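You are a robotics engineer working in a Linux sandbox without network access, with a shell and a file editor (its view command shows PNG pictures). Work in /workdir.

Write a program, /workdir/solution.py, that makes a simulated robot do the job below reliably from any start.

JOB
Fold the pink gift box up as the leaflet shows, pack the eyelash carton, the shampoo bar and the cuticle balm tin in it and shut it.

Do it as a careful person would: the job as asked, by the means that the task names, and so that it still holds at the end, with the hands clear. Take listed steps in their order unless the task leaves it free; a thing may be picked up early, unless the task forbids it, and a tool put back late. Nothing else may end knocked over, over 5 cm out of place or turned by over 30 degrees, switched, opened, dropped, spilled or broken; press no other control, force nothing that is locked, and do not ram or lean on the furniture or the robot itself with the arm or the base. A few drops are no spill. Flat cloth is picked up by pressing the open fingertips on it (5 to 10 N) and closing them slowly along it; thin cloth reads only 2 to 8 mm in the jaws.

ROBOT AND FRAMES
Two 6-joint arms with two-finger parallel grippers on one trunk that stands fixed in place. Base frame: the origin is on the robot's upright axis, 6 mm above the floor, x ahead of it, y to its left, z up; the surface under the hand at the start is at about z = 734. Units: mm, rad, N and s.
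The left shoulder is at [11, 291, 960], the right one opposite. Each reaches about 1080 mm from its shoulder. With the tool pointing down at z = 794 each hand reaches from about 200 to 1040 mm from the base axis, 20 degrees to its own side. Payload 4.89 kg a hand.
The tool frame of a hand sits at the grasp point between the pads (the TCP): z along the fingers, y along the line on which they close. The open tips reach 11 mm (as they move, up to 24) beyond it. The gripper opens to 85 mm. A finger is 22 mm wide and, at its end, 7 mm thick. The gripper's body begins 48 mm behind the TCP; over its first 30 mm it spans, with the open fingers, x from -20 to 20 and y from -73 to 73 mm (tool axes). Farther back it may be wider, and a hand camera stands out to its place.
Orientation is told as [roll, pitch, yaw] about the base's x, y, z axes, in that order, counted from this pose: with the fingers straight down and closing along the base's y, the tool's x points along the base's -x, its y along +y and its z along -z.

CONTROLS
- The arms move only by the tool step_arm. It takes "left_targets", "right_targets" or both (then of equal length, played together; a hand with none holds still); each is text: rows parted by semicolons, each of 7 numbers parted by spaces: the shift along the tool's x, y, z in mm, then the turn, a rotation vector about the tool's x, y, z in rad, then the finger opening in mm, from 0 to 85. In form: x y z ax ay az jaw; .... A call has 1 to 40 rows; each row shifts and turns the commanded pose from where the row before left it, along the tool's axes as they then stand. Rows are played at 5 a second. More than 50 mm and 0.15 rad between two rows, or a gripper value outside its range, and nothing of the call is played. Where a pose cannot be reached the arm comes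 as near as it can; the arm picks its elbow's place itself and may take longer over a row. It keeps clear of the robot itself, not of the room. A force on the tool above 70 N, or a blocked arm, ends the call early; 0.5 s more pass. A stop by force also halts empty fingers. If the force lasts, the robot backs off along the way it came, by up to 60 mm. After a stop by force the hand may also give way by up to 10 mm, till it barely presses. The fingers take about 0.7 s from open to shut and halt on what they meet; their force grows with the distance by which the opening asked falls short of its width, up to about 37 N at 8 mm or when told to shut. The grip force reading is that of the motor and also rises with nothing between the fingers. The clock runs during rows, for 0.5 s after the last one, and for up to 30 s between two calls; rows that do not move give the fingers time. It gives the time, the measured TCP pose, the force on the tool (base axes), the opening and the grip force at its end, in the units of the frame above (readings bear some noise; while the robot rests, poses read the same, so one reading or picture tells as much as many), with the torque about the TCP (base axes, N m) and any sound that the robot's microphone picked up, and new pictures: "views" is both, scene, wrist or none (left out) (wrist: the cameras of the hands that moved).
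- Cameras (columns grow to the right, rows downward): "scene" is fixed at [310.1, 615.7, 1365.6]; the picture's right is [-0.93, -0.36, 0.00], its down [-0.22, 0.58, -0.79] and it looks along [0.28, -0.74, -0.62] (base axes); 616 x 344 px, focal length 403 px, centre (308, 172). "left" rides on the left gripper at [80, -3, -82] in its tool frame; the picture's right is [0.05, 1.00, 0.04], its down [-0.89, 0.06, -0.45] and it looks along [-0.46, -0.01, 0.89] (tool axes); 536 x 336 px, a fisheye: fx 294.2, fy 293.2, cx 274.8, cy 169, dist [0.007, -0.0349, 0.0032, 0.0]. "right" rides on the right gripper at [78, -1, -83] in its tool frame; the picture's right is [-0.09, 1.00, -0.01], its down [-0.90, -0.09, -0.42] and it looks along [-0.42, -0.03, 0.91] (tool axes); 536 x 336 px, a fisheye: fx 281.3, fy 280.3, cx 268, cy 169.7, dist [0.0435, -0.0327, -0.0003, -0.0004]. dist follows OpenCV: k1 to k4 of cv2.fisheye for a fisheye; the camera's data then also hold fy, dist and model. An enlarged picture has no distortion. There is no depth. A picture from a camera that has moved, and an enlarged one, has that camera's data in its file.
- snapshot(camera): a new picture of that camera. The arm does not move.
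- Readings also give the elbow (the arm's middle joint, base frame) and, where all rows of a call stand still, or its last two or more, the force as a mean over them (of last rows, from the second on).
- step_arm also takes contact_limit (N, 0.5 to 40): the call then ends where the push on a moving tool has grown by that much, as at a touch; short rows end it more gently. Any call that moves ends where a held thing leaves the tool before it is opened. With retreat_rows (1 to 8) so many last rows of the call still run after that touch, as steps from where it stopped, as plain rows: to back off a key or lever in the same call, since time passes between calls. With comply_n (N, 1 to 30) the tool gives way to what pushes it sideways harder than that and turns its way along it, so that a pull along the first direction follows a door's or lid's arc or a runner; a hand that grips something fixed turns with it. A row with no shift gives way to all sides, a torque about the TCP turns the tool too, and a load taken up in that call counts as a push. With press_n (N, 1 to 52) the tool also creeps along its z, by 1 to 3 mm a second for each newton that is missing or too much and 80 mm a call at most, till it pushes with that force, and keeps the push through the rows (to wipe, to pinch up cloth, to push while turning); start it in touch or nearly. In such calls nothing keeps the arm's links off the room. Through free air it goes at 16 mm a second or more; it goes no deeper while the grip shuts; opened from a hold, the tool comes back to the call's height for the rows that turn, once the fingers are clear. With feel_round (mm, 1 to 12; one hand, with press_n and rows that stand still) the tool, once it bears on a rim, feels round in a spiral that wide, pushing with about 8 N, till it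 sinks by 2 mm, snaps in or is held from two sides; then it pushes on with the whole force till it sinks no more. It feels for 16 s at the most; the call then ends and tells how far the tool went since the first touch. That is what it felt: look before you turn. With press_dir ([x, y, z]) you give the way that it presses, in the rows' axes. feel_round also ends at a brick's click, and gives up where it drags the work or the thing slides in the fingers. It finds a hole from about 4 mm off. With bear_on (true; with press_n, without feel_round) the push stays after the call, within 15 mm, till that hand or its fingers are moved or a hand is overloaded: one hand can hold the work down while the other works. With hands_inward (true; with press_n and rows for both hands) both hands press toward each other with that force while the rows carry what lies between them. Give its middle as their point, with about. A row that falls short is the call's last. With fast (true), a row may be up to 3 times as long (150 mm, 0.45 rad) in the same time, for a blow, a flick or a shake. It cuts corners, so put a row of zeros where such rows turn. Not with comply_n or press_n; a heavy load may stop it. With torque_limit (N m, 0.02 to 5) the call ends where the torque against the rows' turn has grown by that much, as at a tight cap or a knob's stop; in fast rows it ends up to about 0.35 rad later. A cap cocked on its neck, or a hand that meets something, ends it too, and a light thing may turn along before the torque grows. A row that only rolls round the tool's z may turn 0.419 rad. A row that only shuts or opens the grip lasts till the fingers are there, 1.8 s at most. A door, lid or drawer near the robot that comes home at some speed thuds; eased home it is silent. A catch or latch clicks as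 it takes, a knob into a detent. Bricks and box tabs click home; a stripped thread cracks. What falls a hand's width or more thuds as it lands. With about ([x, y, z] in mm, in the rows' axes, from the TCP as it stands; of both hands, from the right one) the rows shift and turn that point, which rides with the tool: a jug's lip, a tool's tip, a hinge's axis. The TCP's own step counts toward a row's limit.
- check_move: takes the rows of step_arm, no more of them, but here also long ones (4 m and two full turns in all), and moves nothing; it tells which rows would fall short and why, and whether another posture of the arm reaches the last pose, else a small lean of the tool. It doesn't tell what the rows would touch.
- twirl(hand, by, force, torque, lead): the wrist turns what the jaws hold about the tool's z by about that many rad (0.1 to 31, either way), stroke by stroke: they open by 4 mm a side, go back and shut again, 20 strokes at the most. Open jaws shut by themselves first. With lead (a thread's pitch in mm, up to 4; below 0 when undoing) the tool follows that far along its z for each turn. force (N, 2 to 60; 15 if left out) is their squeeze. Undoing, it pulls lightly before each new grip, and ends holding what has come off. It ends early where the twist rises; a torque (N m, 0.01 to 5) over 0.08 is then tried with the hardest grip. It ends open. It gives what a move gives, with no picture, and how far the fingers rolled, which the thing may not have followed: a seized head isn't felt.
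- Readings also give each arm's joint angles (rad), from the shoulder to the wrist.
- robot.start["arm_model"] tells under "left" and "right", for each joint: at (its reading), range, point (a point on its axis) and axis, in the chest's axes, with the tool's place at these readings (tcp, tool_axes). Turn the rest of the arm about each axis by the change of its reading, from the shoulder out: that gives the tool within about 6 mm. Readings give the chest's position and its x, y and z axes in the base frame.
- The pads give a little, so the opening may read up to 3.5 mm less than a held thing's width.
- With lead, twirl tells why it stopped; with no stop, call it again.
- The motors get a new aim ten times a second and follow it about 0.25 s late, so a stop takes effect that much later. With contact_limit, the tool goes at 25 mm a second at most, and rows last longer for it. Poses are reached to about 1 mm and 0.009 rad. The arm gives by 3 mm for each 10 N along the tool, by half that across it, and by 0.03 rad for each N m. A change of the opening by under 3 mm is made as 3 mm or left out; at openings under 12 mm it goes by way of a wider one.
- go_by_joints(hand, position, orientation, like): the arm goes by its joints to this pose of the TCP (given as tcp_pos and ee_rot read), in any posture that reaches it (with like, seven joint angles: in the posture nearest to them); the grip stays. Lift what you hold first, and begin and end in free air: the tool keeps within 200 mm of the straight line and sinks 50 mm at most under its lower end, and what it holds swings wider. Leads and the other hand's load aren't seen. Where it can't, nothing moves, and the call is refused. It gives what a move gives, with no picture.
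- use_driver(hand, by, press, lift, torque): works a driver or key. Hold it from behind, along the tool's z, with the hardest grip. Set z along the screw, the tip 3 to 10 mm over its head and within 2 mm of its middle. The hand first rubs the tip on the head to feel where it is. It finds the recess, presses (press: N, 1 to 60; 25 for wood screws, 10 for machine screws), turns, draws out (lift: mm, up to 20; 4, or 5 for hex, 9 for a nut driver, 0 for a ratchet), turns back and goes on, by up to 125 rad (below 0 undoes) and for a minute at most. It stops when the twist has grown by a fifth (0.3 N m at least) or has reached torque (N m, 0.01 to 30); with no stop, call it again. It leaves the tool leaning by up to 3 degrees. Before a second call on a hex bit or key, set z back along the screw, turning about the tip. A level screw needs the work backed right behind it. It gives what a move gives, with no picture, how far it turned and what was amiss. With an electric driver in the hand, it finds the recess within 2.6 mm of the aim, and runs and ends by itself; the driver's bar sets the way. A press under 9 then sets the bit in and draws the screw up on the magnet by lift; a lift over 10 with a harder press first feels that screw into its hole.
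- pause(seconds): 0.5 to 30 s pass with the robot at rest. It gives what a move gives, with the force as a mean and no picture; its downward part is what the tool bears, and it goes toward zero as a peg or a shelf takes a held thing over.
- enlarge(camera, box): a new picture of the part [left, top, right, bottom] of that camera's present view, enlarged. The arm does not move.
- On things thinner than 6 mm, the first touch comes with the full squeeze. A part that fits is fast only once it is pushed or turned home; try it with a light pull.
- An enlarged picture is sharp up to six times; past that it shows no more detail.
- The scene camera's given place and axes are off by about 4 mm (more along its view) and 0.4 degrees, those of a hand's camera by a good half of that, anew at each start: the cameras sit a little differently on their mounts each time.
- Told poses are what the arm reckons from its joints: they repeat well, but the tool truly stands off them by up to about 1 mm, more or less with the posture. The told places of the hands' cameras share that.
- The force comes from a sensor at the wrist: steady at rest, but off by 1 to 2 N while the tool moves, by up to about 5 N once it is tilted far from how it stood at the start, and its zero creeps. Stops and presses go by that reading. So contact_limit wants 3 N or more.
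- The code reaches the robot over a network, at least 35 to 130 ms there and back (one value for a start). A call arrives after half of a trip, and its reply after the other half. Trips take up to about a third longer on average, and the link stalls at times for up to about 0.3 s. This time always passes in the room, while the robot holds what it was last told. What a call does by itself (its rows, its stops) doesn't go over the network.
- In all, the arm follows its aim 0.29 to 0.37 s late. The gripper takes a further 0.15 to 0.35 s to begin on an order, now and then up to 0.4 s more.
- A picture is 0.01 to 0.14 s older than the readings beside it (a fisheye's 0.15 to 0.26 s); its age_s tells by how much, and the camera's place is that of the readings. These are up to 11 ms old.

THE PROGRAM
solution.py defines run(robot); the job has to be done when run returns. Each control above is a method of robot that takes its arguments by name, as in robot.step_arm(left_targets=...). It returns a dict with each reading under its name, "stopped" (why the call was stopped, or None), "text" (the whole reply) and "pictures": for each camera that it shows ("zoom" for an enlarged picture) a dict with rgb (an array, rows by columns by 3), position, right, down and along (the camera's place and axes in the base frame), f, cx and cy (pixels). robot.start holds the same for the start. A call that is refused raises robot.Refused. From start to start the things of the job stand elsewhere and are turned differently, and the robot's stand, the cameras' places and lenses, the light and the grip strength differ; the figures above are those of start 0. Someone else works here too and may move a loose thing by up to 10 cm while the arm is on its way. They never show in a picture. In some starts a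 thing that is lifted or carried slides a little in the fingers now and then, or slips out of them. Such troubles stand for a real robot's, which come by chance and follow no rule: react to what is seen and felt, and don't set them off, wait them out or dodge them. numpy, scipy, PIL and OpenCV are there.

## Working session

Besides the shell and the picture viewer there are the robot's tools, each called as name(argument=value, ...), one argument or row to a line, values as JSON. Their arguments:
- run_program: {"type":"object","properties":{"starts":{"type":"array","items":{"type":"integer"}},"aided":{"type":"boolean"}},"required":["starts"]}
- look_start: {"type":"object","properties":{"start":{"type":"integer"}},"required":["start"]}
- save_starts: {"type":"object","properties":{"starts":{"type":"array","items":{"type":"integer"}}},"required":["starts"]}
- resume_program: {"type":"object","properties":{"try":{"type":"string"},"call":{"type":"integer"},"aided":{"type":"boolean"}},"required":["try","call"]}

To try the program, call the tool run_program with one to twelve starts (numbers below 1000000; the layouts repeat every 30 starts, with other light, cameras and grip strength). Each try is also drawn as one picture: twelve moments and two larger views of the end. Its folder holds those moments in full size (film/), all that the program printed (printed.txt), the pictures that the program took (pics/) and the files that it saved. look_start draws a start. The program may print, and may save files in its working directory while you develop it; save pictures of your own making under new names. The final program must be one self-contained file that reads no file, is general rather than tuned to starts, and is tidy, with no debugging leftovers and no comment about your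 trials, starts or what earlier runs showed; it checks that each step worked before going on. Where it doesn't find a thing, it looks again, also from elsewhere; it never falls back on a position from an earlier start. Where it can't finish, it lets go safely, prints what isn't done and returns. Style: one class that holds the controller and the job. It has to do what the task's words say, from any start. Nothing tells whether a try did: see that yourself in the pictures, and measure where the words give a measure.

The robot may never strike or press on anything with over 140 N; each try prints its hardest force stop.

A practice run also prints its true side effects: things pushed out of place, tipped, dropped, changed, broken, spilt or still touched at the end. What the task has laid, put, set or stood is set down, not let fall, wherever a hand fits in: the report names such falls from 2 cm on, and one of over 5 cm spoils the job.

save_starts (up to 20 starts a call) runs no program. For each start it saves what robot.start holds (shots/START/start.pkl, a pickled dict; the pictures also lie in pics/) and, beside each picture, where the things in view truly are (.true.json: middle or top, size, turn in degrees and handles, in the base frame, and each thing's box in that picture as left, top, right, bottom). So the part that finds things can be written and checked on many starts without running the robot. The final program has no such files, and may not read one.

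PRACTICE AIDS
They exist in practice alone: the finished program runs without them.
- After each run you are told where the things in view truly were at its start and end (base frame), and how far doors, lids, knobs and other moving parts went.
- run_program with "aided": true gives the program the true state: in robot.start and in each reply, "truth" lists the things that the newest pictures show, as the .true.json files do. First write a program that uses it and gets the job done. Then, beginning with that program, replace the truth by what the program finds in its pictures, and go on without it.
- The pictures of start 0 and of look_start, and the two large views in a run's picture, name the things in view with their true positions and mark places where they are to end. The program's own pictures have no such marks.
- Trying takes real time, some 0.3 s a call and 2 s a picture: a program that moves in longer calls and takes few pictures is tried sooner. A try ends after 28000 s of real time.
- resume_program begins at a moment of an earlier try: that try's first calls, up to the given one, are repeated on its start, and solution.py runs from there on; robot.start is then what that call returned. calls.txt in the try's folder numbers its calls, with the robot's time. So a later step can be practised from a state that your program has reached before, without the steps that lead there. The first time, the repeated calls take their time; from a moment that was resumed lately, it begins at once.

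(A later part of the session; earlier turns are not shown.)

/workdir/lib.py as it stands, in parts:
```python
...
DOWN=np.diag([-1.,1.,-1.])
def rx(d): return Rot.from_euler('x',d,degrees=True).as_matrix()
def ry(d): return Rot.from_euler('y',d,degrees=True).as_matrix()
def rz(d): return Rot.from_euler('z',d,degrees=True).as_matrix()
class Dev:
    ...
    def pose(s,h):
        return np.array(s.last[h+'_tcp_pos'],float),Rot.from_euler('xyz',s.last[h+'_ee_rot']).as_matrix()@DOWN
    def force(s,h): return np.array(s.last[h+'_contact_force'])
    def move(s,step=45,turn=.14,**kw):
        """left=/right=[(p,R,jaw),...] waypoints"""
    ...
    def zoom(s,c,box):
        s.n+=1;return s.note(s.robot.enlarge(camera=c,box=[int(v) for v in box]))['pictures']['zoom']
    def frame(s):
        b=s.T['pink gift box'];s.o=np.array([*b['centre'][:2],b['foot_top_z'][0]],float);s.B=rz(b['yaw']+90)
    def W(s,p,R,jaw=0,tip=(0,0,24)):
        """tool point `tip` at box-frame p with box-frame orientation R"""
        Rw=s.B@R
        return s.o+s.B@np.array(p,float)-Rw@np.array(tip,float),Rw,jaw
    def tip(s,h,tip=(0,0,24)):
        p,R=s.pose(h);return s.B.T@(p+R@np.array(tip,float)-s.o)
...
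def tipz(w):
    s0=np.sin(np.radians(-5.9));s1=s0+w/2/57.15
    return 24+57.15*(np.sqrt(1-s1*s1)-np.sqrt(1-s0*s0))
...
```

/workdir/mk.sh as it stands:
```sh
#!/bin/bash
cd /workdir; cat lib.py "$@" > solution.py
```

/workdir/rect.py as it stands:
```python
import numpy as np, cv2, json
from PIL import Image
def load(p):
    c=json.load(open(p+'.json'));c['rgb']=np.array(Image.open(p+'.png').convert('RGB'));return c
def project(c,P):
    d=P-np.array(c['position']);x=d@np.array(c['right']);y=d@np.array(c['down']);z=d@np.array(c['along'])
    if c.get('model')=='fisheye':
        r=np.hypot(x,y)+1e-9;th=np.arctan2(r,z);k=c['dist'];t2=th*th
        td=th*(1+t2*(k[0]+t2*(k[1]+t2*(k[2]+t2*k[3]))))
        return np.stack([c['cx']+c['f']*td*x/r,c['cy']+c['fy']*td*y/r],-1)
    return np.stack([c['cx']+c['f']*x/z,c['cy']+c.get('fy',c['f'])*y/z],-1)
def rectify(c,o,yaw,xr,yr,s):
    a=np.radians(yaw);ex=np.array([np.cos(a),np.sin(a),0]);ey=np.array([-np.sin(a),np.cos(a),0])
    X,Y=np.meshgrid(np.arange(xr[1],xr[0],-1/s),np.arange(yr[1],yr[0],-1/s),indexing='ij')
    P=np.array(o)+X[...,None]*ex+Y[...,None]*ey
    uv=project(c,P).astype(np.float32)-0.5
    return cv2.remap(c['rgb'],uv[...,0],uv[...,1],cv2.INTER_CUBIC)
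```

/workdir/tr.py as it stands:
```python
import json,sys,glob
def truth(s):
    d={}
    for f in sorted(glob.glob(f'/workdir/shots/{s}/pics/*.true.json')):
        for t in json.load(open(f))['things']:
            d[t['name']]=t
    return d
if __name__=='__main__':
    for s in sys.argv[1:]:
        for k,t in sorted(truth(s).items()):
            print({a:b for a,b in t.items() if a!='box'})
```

View /workdir/pics/m.png

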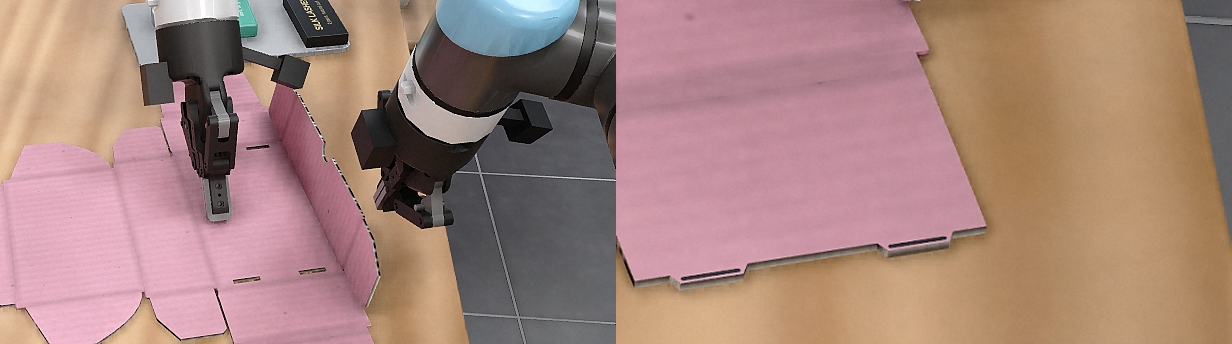

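```bash
cd /workdir
cat > e4.py <<'E'
def run(robot):
    np.set_printoptions(precision=2)
    d=Dev(robot);d.frame();W=d.W
    P=np.array([60,300,0.])
    d.move(left=[W(P+[0,0,100],DOWN)])
    for name,R,J in[('0',DOWN,0),('x15',rx(15)@DOWN,0),('x30',rx(30)@DOWN,0),('x45',rx(45)@DOWN,0),('y15',ry(15)@DOWN,0),('y30',ry(30)@DOWN,0),('y45',ry(45)@DOWN,0),('j30',DOWN,30),('j60',DOWN,60),('j85',DOWN,85)]:
        tp=(0,0,tipz(J))
        d.move(left=[W(P+[0,0,12 if J==0 else 6],R,J,tp)]*2)
        d.move(left=[W(P+[0,0,-5],R,J,tp)],step=2,contact_limit=4);print(name,d.tip('left',tp),d.force('left'))
    c=robot.start['pictures']['scene']
    al,ri,dn=[np.array(c[k]) for k in('along','right','down')]
    p=np.array(c['position'])+al*600+dn*60
    R=Rot.from_matrix(np.c_[al,np.cross(dn,al),dn]).as_matrix()
    for J in(85,50,0):
        d.move(left=[(p,R,J)]*5);d.zoom('scene',[308-134,172-75,308+134,172+75]);print(d.pose('left'))
    R=R@rz(90)
    d.move(left=[(p,R,0)]*2);d.zoom('scene',[308-134,172-75,308+134,172+75]);print(d.pose('left'))
    pickle.dump((p,R),open('pr.pkl','wb'))
E
./mk.sh e4.py
```

```text
(no output)
```

run_program(
  starts=[10],
  aided=true,
)

```text
start 10: the program ran to its end; ended at 47 s after 29 calls; force stops 0; side effects: none; picture: runs/013_start10/film.png
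truly, at the start (base frame, mm): pink gift box middle [668.0, 1.0, 742.0], turned -84.0 degrees; eyelash carton middle [547.0, -307.0, 754.0], turned -86.0 degrees; pink gift box inside top [672.0, 2.0, 743.0], turned -84.0 degrees; shampoo bar middle [642.0, -318.0, 756.0], turned -88.0 degrees; cuticle balm tin middle [708.0, -327.0, 756.0], turned 59.0 degrees; gift goods board middle [640.0, -314.0, 744.0], turned 95.0 degrees; pink gift box left wall top middle [653.0, 156.0, 742.0], turned to 0.0 degrees (shut 90.0, open 0.0); pink gift box left inner wall middle [650.0, 189.0, 742.0], turned to 0.0 degrees (shut 90.0, open 0.0); pink gift box left outer wall middle [656.0, 124.0, 742.0], turned to -0.0 degrees (shut 90.0, open 0.0); pink gift box left front ear middle [575.0, 106.0, 742.0], turned to -0.0 degrees (shut 90.0, open 0.0); pink gift box left back ear middle [739.0, 122.0, 742.0], turned to 0.0 degrees (shut 90.0, open 0.0); pink gift box left lid wing middle [823.0, 120.0, 742.0], turned to 0.0 degrees (shut 90.0, open 0.0); pink gift box front wall middle [585.0, -7.0, 742.0], turned to 0.0 degrees (shut 90.0, open 0.0); pink gift box right inner wall middle [686.0, -186.0, 742.0], turned to 0.0 degrees (shut 90.0, open 0.0); pink gift box back wall middle [751.0, 9.0, 742.0], turned to -0.0 degrees (shut 90.0, open 0.0); pink gift box right wall top middle [683.0, -154.0, 742.0], turned to 0.0 degrees (shut 90.0, open 0.0)
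truly, at the end (base frame, mm): pink gift box middle [668.0, 1.0, 742.0], turned -84.0 degrees; eyelash carton middle [547.0, -307.0, 754.0], turned -86.0 degrees; pink gift box inside top [672.0, 2.0, 743.0], turned -84.0 degrees; shampoo bar middle [642.0, -318.0, 756.0], turned -88.0 degrees; cuticle balm tin middle [708.0, -327.0, 756.0], turned 59.0 degrees; pink gift box left lid wing middle [823.0, 120.0, 742.0], turned to 0.0 degrees (shut 90.0, open 0.0); pink gift box left back ear middle [739.0, 122.0, 742.0], turned to 0.0 degrees (shut 90.0, open 0.0); pink gift box left inner wall middle [650.0, 189.0, 742.0], turned to 0.0 degrees (shut 90.0, open 0.0); pink gift box left wall top middle [653.0, 156.0, 742.0], turned to 0.0 degrees (shut 90.0, open 0.0); gift goods board middle [640.0, -314.0, 744.0], turned 95.0 degrees; pink gift box left outer wall middle [656.0, 124.0, 742.0], turned to -0.0 degrees (shut 90.0, open 0.0); pink gift box lid middle [833.0, 17.0, 742.0], turned to -0.0 degrees (shut 90.0, open 0.0); pink gift box back wall middle [751.0, 9.0, 742.0], turned to -0.0 degrees (shut 90.0, open 0.0); pink gift box left front ear middle [575.0, 106.0, 742.0], turned to -0.0 degrees (shut 90.0, open 0.0); pink gift box tuck flap middle [910.0, 25.0, 742.0], turned to -0.0 degrees (shut 90.0, open 0.0); pink gift box right inner wall middle [686.0, -186.0, 742.0], turned to 0.0 degrees (shut 90.0, open 0.0)
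truly, parts that move: pink gift box left wall top turns from 90 (shut) to 0 (open) degrees: 0 at the start, 0 to 0 on the way, 0 at the end; pink gift box left inner wall turns from 90 (shut) to 0 (open) degrees: 0 at the start, 0 to 0 on the way, 0 at the end; pink gift box left outer wall turns from 90 (shut) to 0 (open) degrees: -0 at the start, -0 to -0 on the way, -0 at the end; pink gift box left front ear turns from 90 (shut) to 0 (open) degrees: -0 at the start, -0 to -0 on the way, -0 at the end; pink gift box left back ear turns from 90 (shut) to 0 (open) degrees: 0 at the start, 0 to 0 on the way, 0 at the end; pink gift box left lid wing turns from 90 (shut) to 0 (open) degrees: 0 at the start, 0 to 0 on the way, 0 at the end; pink gift box front wall turns from 90 (shut) to 0 (open) degrees: 0 at the start, 0 to 0 on the way, 0 at the end; pink gift box right inner wall turns from 90 (shut) to 0 (open) degrees: 0 at the start, 0 to 0 on the way, 0 at the end
  [3] stopped: stopped in row 8 (left hand): the force on the tool changed by as much as was asked; the c
0 [ 59.16 300.45   0.2 ] [-0.2 -0.1  0.6]
  [5] stopped: stopped in row 8 (left hand): the force on the tool changed by as much as was asked; the c
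x15 [ 60.37 299.43   1.19] [-1.6 -0.2  1.2]
  [7] stopped: stopped in row 8 (left hand): the force on the tool changed by as much as was asked; the c
x30 [ 60.52 299.9    2.54] [-2.6 -0.4  0.8]
  [9] stopped: stopped in row 7 (left hand): the force on the tool changed by as much as was asked; the c
x45 [ 59.62 300.28   3.62] [-2.6 -1.   0.5]
  [11] stopped: stopped in row 7 (left hand): the force on the tool changed by as much as was asked; the c
y15 [ 60.3  300.19   3.25] [-1.6  0.1  1.1]
  [13] stopped: stopped in row 6 (left hand): the force on the tool changed by as much as was asked; the c
y30 [ 59.63 299.95   5.77] [-1.4  0.5  0.8]
  [15] stopped: stopped in row 5 (left hand): the force on the tool changed by as much as was asked; the c
y45 [ 60.16 299.96   8.17] [-2.1  0.8  0.2]
  [17] stopped: stopped in row 5 (left hand): the force on the tool changed by as much as was asked; the c
j30 [ 60.17 299.5    0.43] [-0.3  0.1  1.3]
  [19] stopped: stopped in row 6 (left hand): the force on the tool changed by as much as was asked; the c
j60 [ 60.31 300.74   0.54] [-0.8 -0.1  1.5]
  [21] stopped: stopped in row 5 (left hand): the force on the tool changed by as much as was asked; the c
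j85 [ 59.69 299.5    0.28] [0.  0.5 1.3]
(array([785.7, 262.5, 988.9]), array([[-0.08, -1.  ,  0.06],
       [-0.83,  0.1 ,  0.56],
       [-0.56, -0.  , -0.83]]))
(array([785.7, 262.5, 988.9]), array([[-0.08, -1.  ,  0.06],
       [-0.83,  0.1 ,  0.56],
       [-0.56, -0.  , -0.83]]))
(array([785.7, 262.5, 989. ]), array([[-0.08, -1.  ,  0.06],
       [-0.83,  0.1 ,  0.56],
       [-0.56, -0.  , -0.83]]))
(array([785.9, 262.8, 989.3]), array([[-1.  ,  0.07,  0.06],
       [ 0.09,  0.83,  0.55],
       [-0.01,  0.56, -0.83]]))
```

```bash
cd /workdir; python3 - <<'E'
from rect import *
import glob,pickle
from lib import rz
p,R=pickle.load(open('runs/013_start10/pr.pkl','rb'))
ims=[];s=2.4
for i,f in enumerate(sorted(glob.glob('runs/013_start10/pics/*zoom.png'))):
    c=load(f[:-4]);ax=R[:,0]
    Z,U=np.meshgrid(np.arange(-160,40,1/s),np.arange(-110,110,1/s),indexing='ij')
    uv=project(c,p+Z[...,None]*R[:,2]+U[...,None]*ax).astype(np.float32)-.5
    im=cv2.remap(c['rgb'],uv[...,0],uv[...,1],cv2.INTER_CUBIC);im=(255*(im/255.)**.5).astype(np.uint8)
    for z in range(-150,40,10):
        for u in range(-100,110,10): cv2.circle(im,(int((u+110)*s),int((z+160)*s)),2 if z%50==0 and u%50==0 else 1,(255,0,0) if z%50==0 or u%50==0 else (0,0,255),-1)
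    ims.append(im)
Image.fromarray(np.vstack([np.hstack(ims[:2]),np.hstack(ims[2:])])).save('pics/m.png')
E
```

```text
(no output)
```

View /workdir/pics/m.png

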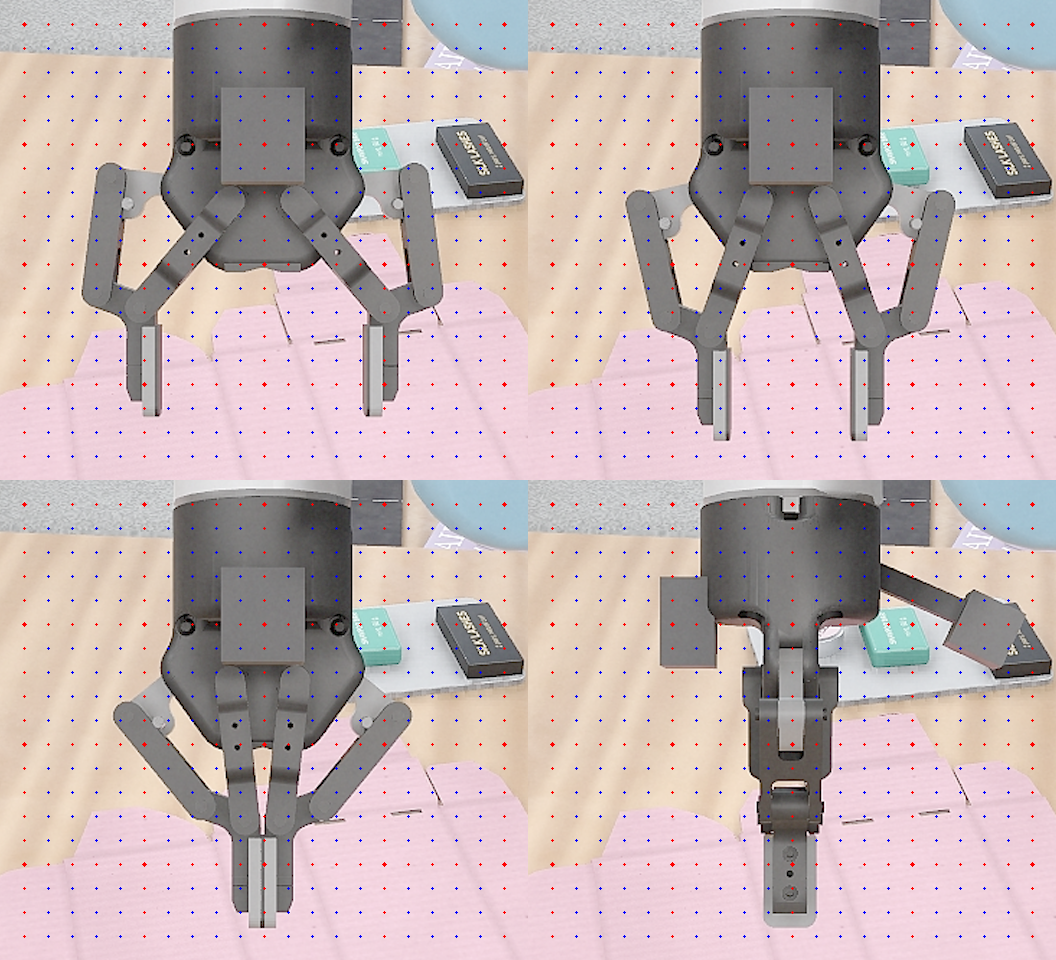

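```bash
cd /workdir
cat > geo.py <<'E'
import numpy as np,pickle,cv2
from scipy.spatial import ConvexHull
from lib import *
from functools import lru_cache
S=lambda a:np.sin(np.radians(a));C=lambda a:np.cos(np.radians(a))
def ori(s,out=0,back=0,spin=0): return rx(-s*out)@ry(-back)@rz(s*spin)@DOWN
def at(s,p,out=0,back=0,spin=0,jaw=0,tp=(0,0)):
    R=ori(s,out,back,spin);return np.array([p[0],s*p[1],p[2]])-R@[tp[0],s*tp[1],tipz(jaw)],R,jaw
def prism(yz,x0,x1): return np.array([(x,y,z) for y,z in yz for x in(x0,x1)],float)
@lru_cache(None)
def pieces(j):
    t=tipz(j);h=j/2;ky=np.interp(j,[0,50,85],[62,69,70]);kz=np.interp(j,[0,50,85],[-64,-77,-88]);o={}
    for s in(1,-1):
        m=lambda L:[(s*a,b) for a,b in L]
        o['pad%+d'%s]=prism(m([(h,t),(h+6.5,t),(h+6.5,t-37.5),(h,t-37.5)]),-11,11)
        o['fing%+d'%s]=prism(m([(h+6,t-6.5),(h+13.5,t-6.5),(h+33,t-49),(h+30,t-56),(h+2,t-48)]),-7.5,7.5)
        o['foll%+d'%s]=prism(m([(h+2,t-40),(h+13,t-40),(h+13,t-52),(h+2,t-52)]),-14,14)
        o['knuck%+d'%s]=prism(m([(h+33,t-49),(ky,kz),(ky-6,kz-7),(40,-85),(h+22,t-53)]),-11,11)
        o['link%+d'%s]=prism(m([(h+2,t-55),(h+13,t-55),(19,-84),(7,-84)]),-19,19)
    o['palm']=prism([(-25,-50),(25,-50),(42,-80),(38,-100),(-38,-100),(-42,-80)],-15,15)
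    cyl=lambda r,a,b:np.array([(r*C(q),r*S(q),z) for q in range(0,360,30) for z in(a,b)])
    o['body']=cyl(39,-100,-190);o['wrist']=cyl(46,-190,-300)
    o['xbox']=prism([(-16,-84),(16,-84),(16,-122),(-16,-122)],-55,-32)
    o['cam']=np.array([(x,y,z) for x,z in[(63,-94),(86,-83),(98,-105),(74,-116)] for y in(-16,16)],float)
    o['stalk']=np.array([(x,y,z) for x,z in[(37,-128),(37,-117),(70,-102),(73,-112)] for y in(-6,6)],float)
    r={}
    for k,v in o.items():
        H=ConvexHull(v);pts=[v]
        for f in H.simplices:
            for a,b in((0,1),(1,2),(0,2)): pts.append(np.linspace(v[f[a]],v[f[b]],6))
        r[k]=(np.unique(H.equations.round(5),axis=0),np.unique(np.vstack(pts).round(0),axis=0))
    return r
def dist(pose,P,skip=()):
    p,R,j=pose;Q=(P-p)@R
    return min((float((Q@e[:,:3].T+e[:,3]).max(1).min()),k) for k,(e,_) in pieces(round(j)).items() if not k.startswith(tuple(skip)))
def pts(pose,skip=()):
    p,R,j=pose;return np.vstack([v for k,(_,v) in pieces(round(j)).items() if not k.startswith(tuple(skip))])@R.T+p
sym=lambda L:L+[(x,-y) for x,y in L[::-1]]
PAN={'floor':(None,None,None,sym([(-54,93.2),(54,93.2)])),
 'fw':('floor',(-54,0),(0,1),sym([(-112.4,90),(-54,90)])),'bw':('floor',(54,0),(0,-1),sym([(54,90),(113,90)])),
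 'l':('bw',(113,0),(0,-1),sym([(113,82),(217.6,82)])),'tf':('l',(217.6,0),(0,-1),sym([(217.6,78),(252,78),(265,72),(271,58)]))}
for n,s in(('l',1),('r',-1)):
    m=lambda L:[(x,s*y) for x,y in L];ear=[(57,90),(57,136),(61,139.5),(95,139.5),(109,115),(110,90)]
    PAN[n+'be']=('bw',(0,s*90),(s,0),m(ear));PAN[n+'fe']=('fw',(0,s*90),(s,0),m([(-x,y) for x,y in ear]))
    PAN[n+'ow']=('floor',(0,s*93.2),(s,0),m([(-55.5,93.2),(55.5,93.2),(55.5,152.3),(-55.5,152.3)]))
    PAN[n+'wt']=(n+'ow',(0,s*152.3),(s,0),m([(-51.5,159.2),(51.5,159.2),(51.5,152.3),(-51.5,152.3)]))
    PAN[n+'iw']=(n+'wt',(0,s*159.2),(s,0),m([(-51.5,159.2),(51.5,159.2),(48.5,217),(-48.5,217)]))
    PAN[n+'lw']=('l',(0,s*82),(s,0),m([(115,82),(118,93),(124,104),(134,115),(146,124),(161,133),(195,133),(211,82)]))
GR={}
for k,(_,_,_,poly) in PAN.items():
    a=np.array(poly,np.float32);g=[(x,y) for x in np.arange(a[:,0].min(),a[:,0].max(),4) for y in np.arange(a[:,1].min(),a[:,1].max(),4) if cv2.pointPolygonTest(a,(float(x),float(y)),False)>0]
    for u,v in zip(a,np.roll(a,1,0)): g+=list(np.linspace(u,v,int(np.linalg.norm(u-v)/2)+2))
    GR[k]=np.c_[np.array(g),np.full(len(g),1.4)]
def frames(ang):
    F={}
    for k,(par,pv,ax,_) in PAN.items():
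        if par is None: F[k]=(np.eye(3),np.zeros(3));continue
        R0,t0=F[par];Q=Rot.from_rotvec(np.radians(ang.get(k,0))*np.r_[ax,0]).as_matrix();pv=np.r_[pv,1.4]
        F[k]=(R0@Q,R0@(pv-Q@pv)+t0)
    return F
def report(tag,poses,ang,lim=8,skip=('pad',)):
    F=frames(ang);out=[]
    for i,po in enumerate(poses):
        for k,(R,t) in F.items():
            d,n=dist(po,GR[k]@R.T+t,skip);d-=1.4
            if d<lim and not(k=='floor' and n.startswith('fing') and d>-1.5): out.append('%d:%s/%s %.0f'%(i,k,n,d))
        z=pts(po,('pad','fing'))[:,2].min()
        if z<30: out.append('%d:low %.0f'%(i,z))
    if len(poses)==2:
        d,n=min(dist(poses[0],pts(poses[1])),dist(poses[1],pts(poses[0])))
        if d<45: out.append('hands/%s %.0f'%(n,d))
    print(tag,' '.join(out))
def arm(s,p,R):
    """analytic UR posture: returns (spare reach, wrist1 pos, wrist2 pos, elbow, j5)"""
    base=np.array([60,s*420,960.]);w=p-R[:,2]*242-base;r=np.hypot(*w[:2]);a=np.arctan2(w[1],w[0])+s*np.arcsin(127/r)
    u=np.array([np.cos(a),np.sin(a),0]);n=np.array([-u[1],u[0],0]);ax=np.cross(R[:,2],n);ax/=np.linalg.norm(ax)
    w1=w-100*ax+s*127*n;d=np.linalg.norm(w1);c=np.clip((425**2+d*d-392**2)/(850*d),-1,1);el=np.arctan2(w1[2],w1@u)+np.arccos(c)
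    return 817-d,w1+base,w+base,base+425*(np.cos(el)*u+[0,0,np.sin(el)]),np.degrees(np.arcsin(R[:,2]@n))
from tr import truth
LAY=[truth(i) for i in range(20)]
def reach(tag,s,pose):
    o=[]
    for t in LAY:
        b=t['pink gift box'];B=rz(b['yaw']+90);c=np.array(b['centre'])-[0,0,1.4];r=arm(s,c+B@pose[0],B@pose[1]);o.append((r[0],r[1][2]-c[2]-60))
    o=np.array(o);print(tag,s,'spare',o[:,0].round().astype(int),'w1 min %.0f'%o[:,1].min())
E
python3 - <<'E'
from geo import *
print(arm(1,np.array([553.5,90.3,1012.3]),DOWN),arm(-1,np.array([541,-487.3,978.2]),DOWN))
print('front first; back overfold holder options')
for p,o,b,sp in [((-25,80),45,0,-45),((-30,85),45,0,-45),((-30,85),45,0,-60),((-30,85),45,5,-60),((-32,85),40,5,-90),((-30,85),45,0,-30)]:
    report(str((p,o,b,sp)),[at(-1,(*p,7),o,b,sp)],dict(fw=81,bw=137))
print('back first')
for p,o,b,sp in [((-35,0),0,45,-45),((-35,40),15,42,-45),((-35,60),20,40,45),((-35,60),20,40,-45),((-35,70),30,35,0),((-35,70),20,38,0),((-35,70),20,40,-20),((-35,70),30,35,-30)]:
    report(str((p,o,b,sp)),[at(-1,(*p,9),o,b,sp)],dict(bw=137))
for s in(1,-1):
    reach('frontlift',s,at(s,(-112,25,0),0,5,-90,50,(0,-25)))
    reach('hold',s,at(s,(35,-10,4),35))
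    reach('lidlift',s,at(s,(215,99,0),0,-5,-73,50,(0,25)))
    reach('sidelift',s,at(s,(0,190,60),5,0,0,50,(0,25)))
    reach('roll',s,at(s,(0,75,70),0,10,0,70))
    reach('pack',s,at(s,(0,0,90),0,0,0,50))
E
```

```text
(np.float64(254.17061226566454), array([ 506.7,  245. , 1254.3]), array([ 553.5,   90.3, 1254.3]), array([ 158.4,  381.4, 1371.6]), np.float64(0.0)) (np.float64(365.65986023911984), array([ 399.2, -564.8, 1220.2]), array([ 541. , -487.3, 1220.2]), array([  72. , -425.1, 1384.8]), np.float64(0.0))
front first; back overfold holder options
((-25, 80), 45, 0, -45) 0:fw/fing+1 7 0:rbe/knuck-1 6 0:rfe/knuck+1 2 0:row/fing-1 -1 0:rlw/palm -12 0:low 20
((-30, 85), 45, 0, -45) 0:fw/fing+1 5 0:rfe/knuck+1 -1 0:row/fing-1 -0 0:rlw/palm -8 0:low 20
((-30, 85), 45, 0, -60) 0:fw/fing+1 6 0:rbe/knuck-1 8 0:rfe/knuck+1 -5 0:row/fing-1 1 0:rlw/link+1 -5 0:low 22
((-30, 85), 45, 5, -60) 0:fw/fing+1 5 0:rfe/knuck+1 -8 0:row/fing-1 0 0:rlw/link-1 -2 0:low 22
((-32, 85), 40, 5, -90) 0:fw/fing+1 2 0:rfe/fing+1 -7 0:row/fing+1 3 0:rlw/palm -9 0:low 28
((-30, 85), 45, 0, -30) 0:fw/fing+1 7 0:rfe/knuck+1 4 0:row/fing-1 -1 0:rlw/palm -11 0:low 18
back first
((-35, 0), 0, 45, -45) 0:fw/fing+1 1 0:l/knuck-1 0 0:tf/xbox -0 0:low 22
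((-35, 40), 15, 42, -45) 0:fw/fing+1 3 0:tf/xbox -7 0:rlw/knuck-1 3 0:low 25
((-35, 60), 20, 40, 45) 0:fw/fing-1 1 0:l/knuck+1 -7 0:tf/knuck+1 -5 0:rlw/palm 6 0:low 20
((-35, 60), 20, 40, -45) 0:fw/fing+1 3 0:l/xbox 6 0:tf/xbox -10 0:rlw/knuck-1 4 0:low 26
((-35, 70), 30, 35, 0) 0:fw/fing-1 5 0:tf/knuck+1 7 0:rfe/fing-1 6 0:row/fing-1 5 0:low 22
((-35, 70), 20, 38, 0) 0:fw/fing-1 6 0:l/xbox 8 0:rfe/fing-1 7 0:row/fing-1 6 0:low 26
((-35, 70), 20, 40, -20) 0:fw/fing+1 8 0:tf/xbox -1 0:row/fing-1 5 0:low 25
((-35, 70), 30, 35, -30) 0:fw/fing+1 7 0:row/fing-1 5 0:low 23
frontlift 1 spare [326 296 360 449 378 488 356 216 153 344 287 549 193 669 483 331 395 316 329 379] w1 min 196
hold 1 spare [345 231 162 289 355 306 213 228  64 357 241 382   5 457 457 389 312 354 165 204] w1 min 115
lidlift 1 spare [ 189   44   35  116  177  149   32   71 -126  192   57  212 -138  341  271  258  121  205   -5   42] w1 min 211
sidelift 1 spare [404 275 166 306 405 315 235 286 103 408 287 394  15 452 499 449 348 409 183 220] w1 min 258
roll 1 spare [336 265 270 372 367 401 287 222 109 348 265 467 107 566 469 359 354 332 252 298] w1 min 247
pack 1 spare [242 180 257 318 274 361 228 128  32 252 176 412  85 552 374 266 271 237 205 257] w1 min 293
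frontlift -1 spare [367 230  11 247 144 149 197 300 362 384 296  84 282  12 105 378 243 398  54  29] w1 min 195
hold -1 spare [244 153 103 316  24 231 214 159 305 276 212 113 380 115 -13 231 200 267  69  57] w1 min 106
lidlift -1 spare [  57  -36   24  198 -163  133   62  -23  116   86   22  -28  287   51 -200   52   18   82  -78  -78] w1 min 208
sidelift -1 spare [273 195 164 375  57 291 273 183 346 305 250 174 435 175  20 253 248 291 132 123] w1 min 256
roll -1 spare [308 193  55 278  87 187 206 232 333 330 255  98 325  61  49 308 222 334  63  45] w1 min 247
pack -1 spare [239 112 -28 188  21 100 112 173 245 255 174   5 241 -18 -17 250 133 266 -30 -46] w1 min 293
```

```bash
cd /workdir && python3 - <<'E'
from geo import *
print('back phase 2')
H=at(-1,(-35,70,9),30,35,-15)
for a in (0,20,40): report('lift%d'%a,[at(1,(54+153*C(a),98,153*S(a)),0,-5,-73,50,(0,25)),H],dict(bw=a))
for a in (20,60,90,110,137):
    report('push%d'%a,[at(1,(54+(155*C(a) if a<=90 else 138*C(a)),98,155*S(a)-17 if a<=90 else 138*S(a)),15,0,-90,40,(0,20)),H],dict(bw=a))
for s in(1,-1): reach('holdB',s,at(s,(-35,70,9),30,35,-15))
print('front')
for hp in [((12,5,6),35,5,0),((15,0,6),40,8,0),((15,0,6),40,8,-20),((15,0,6),40,8,20),((20,0,6),40,12,0)]:
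    H=at(-1,*hp);print(hp)
    for a in (0,35): report(' lift%d'%a,[at(1,(-54-58*C(a),25,58*S(a)),0,5,-90,50,(0,-25)),H],dict(bw=82,l=6,fw=a))
    for a,b in ((20,25),(90,10),(137,0)): report(' push%d'%a,[at(1,(-54-48*C(a)-2*S(a),55,48*S(a)-2*C(a)),25,b,0,0,(-11,0)),H],dict(bw=82,l=6,fw=a))
for s in(1,-1): reach('holdF',s,at(s,(15,0,6),40,8,0))
print('ears')
for hp in [((5,10,6),30,8,-90),((0,10,6),30,10,-45),((0,10,6),30,15,45),((0,0,6),22,15,0),((5,20,6),30,10,-60)]:
    H=at(-1,*hp);report(str(hp),[H],dict(bw=88,l=8,fw=88,rbe=90,rfe=90,row=90,rwt=90,riw=90),lim=12)
    for s in(1,-1): reach('  hold',s,at(s,*hp))
H=at(-1,(5,20,6),30,10,-60)
for o,b,sp in((45,0,0),(45,15,0),(45,15,-30),(40,0,-90),(45,20,20)):
    print(o,b,sp)
    for e in(-20,0,45,90,150):
        report(' be%d'%e,[at(1,(54-38*S(e)+12*C(e),90+38*C(e)+8*S(e),14),o,b,sp),H],dict(bw=82,l=6,fw=82,lbe=max(e,0)),lim=4)
E
```

```text
back phase 2
lift0 0:l/fing+1 7 0:llw/fing+1 6 1:row/fing-1 4 1:low 24
lift20 0:l/fing+1 7 0:llw/fing+1 6 1:row/fing-1 4 1:low 24
lift40 0:l/fing+1 7 0:llw/fing+1 6 1:row/fing-1 4 1:low 24
push20 0:l/fing-1 7 0:llw/fing-1 2 1:row/fing-1 4 1:low 24
push60 0:llw/fing+1 4 1:row/fing-1 4 1:low 24
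push90 0:l/fing+1 7 0:llw/fing+1 4 1:row/fing-1 4 1:low 24
push110 0:l/fing+1 7 0:llw/fing+1 5 1:row/fing-1 4 1:low 24
push137 0:l/fing+1 7 0:llw/fing+1 4 1:row/fing-1 4 1:low 24
holdB 1 spare [463 414 323 500 510 501 421 358 259 486 416 595 188 572 614 466 507 458 368 402] w1 min 67
holdB -1 spare [449 341 144 385 225 284 339 366 487 483 406 228 409 139 188 439 371 478 195 170] w1 min 68
front
((12, 5, 6), 35, 5, 0)
 lift0 0:fw/fing-1 5 1:l/xbox 4 1:rlw/xbox 4 1:low 26 hands/xbox 19
 lift35 0:fw/fing-1 5 1:l/xbox 4 1:rlw/xbox 4 1:low 26 hands/knuck+1 17
 push20 0:fw/fing-1 -3 0:lfe/fing+1 7 1:l/xbox 4 1:rlw/xbox 4 1:low 26
 push90 0:fw/fing-1 4 0:lfe/fing+1 8 1:l/xbox 4 1:rlw/xbox 4 1:low 26
 push137 0:fw/fing+1 2 1:fw/link-1 -1 1:l/xbox 4 1:rfe/knuck-1 6 1:rlw/xbox 4 1:low 26 hands/pad-1 36
((15, 0, 6), 40, 8, 0)
 lift0 0:fw/fing-1 5 1:l/xbox 6 1:rlw/xbox 6 1:low 21 hands/xbox 19
 lift35 0:fw/fing-1 5 1:l/xbox 6 1:rlw/xbox 6 1:low 21 hands/knuck+1 19
 push20 0:fw/fing-1 -3 0:lfe/fing+1 7 1:l/xbox 6 1:rlw/xbox 6 1:low 21
 push90 0:fw/fing-1 4 0:lfe/fing+1 8 1:l/xbox 6 1:rlw/xbox 6 1:low 21
 push137 0:fw/fing+1 2 1:fw/link-1 -2 1:l/xbox 6 1:rfe/knuck-1 3 1:rlw/xbox 6 1:low 21 hands/pad-1 34
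((15, 0, 6), 40, 8, -20)
 lift0 0:fw/fing-1 5 1:l/xbox 4 1:rlw/xbox 6 1:low 21 hands/knuck+1 22
 lift35 0:fw/fing-1 5 1:l/xbox 4 1:rlw/xbox 6 1:low 21 hands/link+1 16
 push20 0:fw/fing-1 -3 0:lfe/fing+1 7 1:l/xbox 4 1:rlw/xbox 6 1:low 21
 push90 0:fw/fing-1 4 0:lfe/fing+1 8 1:fw/cam 8 1:l/xbox 4 1:rfe/cam 4 1:rlw/xbox 6 1:low 21 hands/pad-1 45
 push137 0:fw/fing+1 2 1:fw/link+1 -0 1:l/xbox 4 1:rlw/xbox 6 1:low 21 hands/pad-1 33
((15, 0, 6), 40, 8, 20)
 lift0 0:fw/fing-1 5 1:l/xbox 4 1:rlw/xbox 6 1:low 21 hands/xbox 1
 lift35 0:fw/fing-1 5 1:l/xbox 4 1:rlw/xbox 6 1:low 21 hands/cam 11
 push20 0:fw/fing-1 -3 0:lfe/fing+1 7 1:l/xbox 4 1:rlw/xbox 6 1:low 21
 push90 0:fw/fing-1 4 0:lfe/fing+1 8 1:l/xbox 4 1:rlw/xbox 6 1:low 21
 push137 0:fw/fing+1 2 1:fw/knuck-1 -12 1:l/xbox 4 1:rfe/knuck-1 -10 1:rlw/xbox 6 1:low 21 hands/pad-1 32
((20, 0, 6), 40, 12, 0)
 lift0 0:fw/fing-1 5 1:low 20 hands/xbox 19
 lift35 0:fw/fing-1 5 1:low 20 hands/knuck+1 18
 push20 0:fw/fing-1 -3 0:lfe/fing+1 7 1:low 20
 push90 0:fw/fing-1 4 0:lfe/fing+1 8 1:low 20
 push137 0:fw/fing+1 2 1:fw/link-1 -2 1:rfe/knuck-1 1 1:low 20 hands/pad-1 34
holdF 1 spare [390 289 194 343 408 351 270 274 122 405 297 434  46 479 513 424 373 396 217 253] w1 min 86
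holdF -1 spare [303 210 127 349  83 259 259 216 363 337 271 155 403 134  46 288 255 327 114  99] w1 min 83
ears
((5, 10, 6), 30, 8, -90) 0:fw/knuck+1 -3 0:bw/knuck-1 10 0:l/knuck-1 -2 0:rlw/knuck-1 8
  hold 1 spare [384 290 224 360 405 374 282 268 125 398 296 453  71 514 510 415 375 387 234 274] w1 min 125
  hold -1 spare [312 213 113 337  90 246 252 228 363 343 274 146 390 120  53 301 253 337 107  91] w1 min 123
((0, 10, 6), 30, 10, -45) 0:fw/knuck+1 6 0:l/xbox 12 0:rbe/knuck-1 1 0:row/knuck-1 -4 0:rwt/knuck-1 -7 0:riw/knuck-1 -7 0:rlw/knuck-1 11
  hold 1 spare [389 301 237 375 414 389 297 274 138 405 306 468  85 525 520 418 388 391 249 288] w1 min 122
  hold -1 spare [326 224 113 339 104 247 258 243 374 357 286 151 389 119  66 316 263 351 113  96] w1 min 121
((0, 10, 6), 30, 15, 45) 0:fw/knuck-1 -11 0:rfe/knuck-1 -3 0:row/knuck-1 -1 0:rwt/knuck-1 -4 0:riw/knuck-1 -4 0:low 28
  hold 1 spare [395 316 258 399 425 413 319 281 155 412 319 493 108 544 531 419 405 396 272 312] w1 min 114
  hold -1 spare [347 240 111 340 123 246 265 265 389 377 304 157 385 115  86 338 276 373 119 101] w1 min 114
((0, 0, 6), 22, 15, 0) 0:rfe/knuck-1 1 0:row/knuck-1 2 0:rwt/knuck-1 -3 0:riw/knuck-1 -3
  hold 1 spare [365 297 286 405 399 429 319 251 141 381 297 502 127 581 505 385 389 363 280 324] w1 min 140
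  hold -1 spare [341 224  76 305 117 211 234 264 368 367 289 125 350  80  79 339 253 369  89  69] w1 min 140
((5, 20, 6), 30, 10, -60) 0:fw/knuck+1 3 0:l/knuck-1 5 0:rbe/knuck-1 -1 0:row/knuck-1 -2 0:rwt/knuck-1 -5 0:riw/knuck-1 -5 0:rlw/knuck-1 4
  hold 1 spare [395 301 226 368 417 380 291 280 136 410 308 460  75 514 522 426 386 398 242 280] w1 min 122
  hold -1 spare [322 224 123 348 100 256 264 237 374 353 285 158 399 129  63 310 265 346 118 102] w1 min 121
45 0 0
 be-20 0:low 25 1:rfe/cam 4
 be0 0:lbe/fing-1 -3 0:low 25 1:rfe/cam 4
 be45 0:lbe/fing-1 -2 0:low 25 1:rfe/cam 4
 be90 0:lbe/fing-1 2 0:low 25 1:rfe/cam 4
 be150 0:lbe/fing-1 2 0:llw/xbox -3 0:low 25 1:rfe/cam 4
45 15 0
 be-20 0:lbe/fing-1 1 0:low 22 1:rfe/cam 4
 be0 0:lbe/fing-1 -9 0:low/fing+1 4 0:low 22 1:rfe/cam 4
 be45 0:lbe/fing-1 -4 0:low/fing+1 4 0:low 22 1:rfe/cam 4
 be90 0:lbe/fing-1 -0 0:low/fing+1 3 0:low 22 1:rfe/cam 4
 be150 0:low 22 1:rfe/cam 4 hands/pad-1 44
45 15 -30
 be-20 0:lbe/fing-1 -8 0:low 25 1:rfe/cam 4
 be0 0:lbe/fing-1 -6 0:low 25 1:rfe/cam 4
 be45 0:lbe/fing-1 -6 0:low/fing+1 3 0:low 25 1:rfe/cam 4
 be90 0:lbe/fing-1 0 0:low/fing+1 3 0:low 25 1:rfe/cam 4
 be150 0:low 25 1:rfe/cam 4
40 0 -90
 be-20 0:lbe/fing-1 -6 1:rfe/cam 4
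 be0 0:lbe/fing-1 -5 1:rfe/cam 4
 be45 0:lbe/fing-1 -3 1:rfe/cam 4
 be90 0:lbe/fing-1 3 1:rfe/cam 4
 be150 0:bw/knuck+1 -1 0:l/knuck+1 2 0:lbe/fing+1 -0 0:llw/knuck+1 -9 1:rfe/cam 4
45 20 20
 be-20 0:lbe/fing-1 0 0:low 22 1:rfe/cam 4
 be0 0:lbe/fing-1 -8 0:low 22 1:rfe/cam 4
 be45 0:lbe/fing-1 -1 0:low 22 1:rfe/cam 4
 be90 0:lbe/fing-1 1 0:low 22 1:rfe/cam 4
 be150 0:lbe/fing-1 3 0:low 22 1:rfe/cam 4 hands/pad+1 41
```

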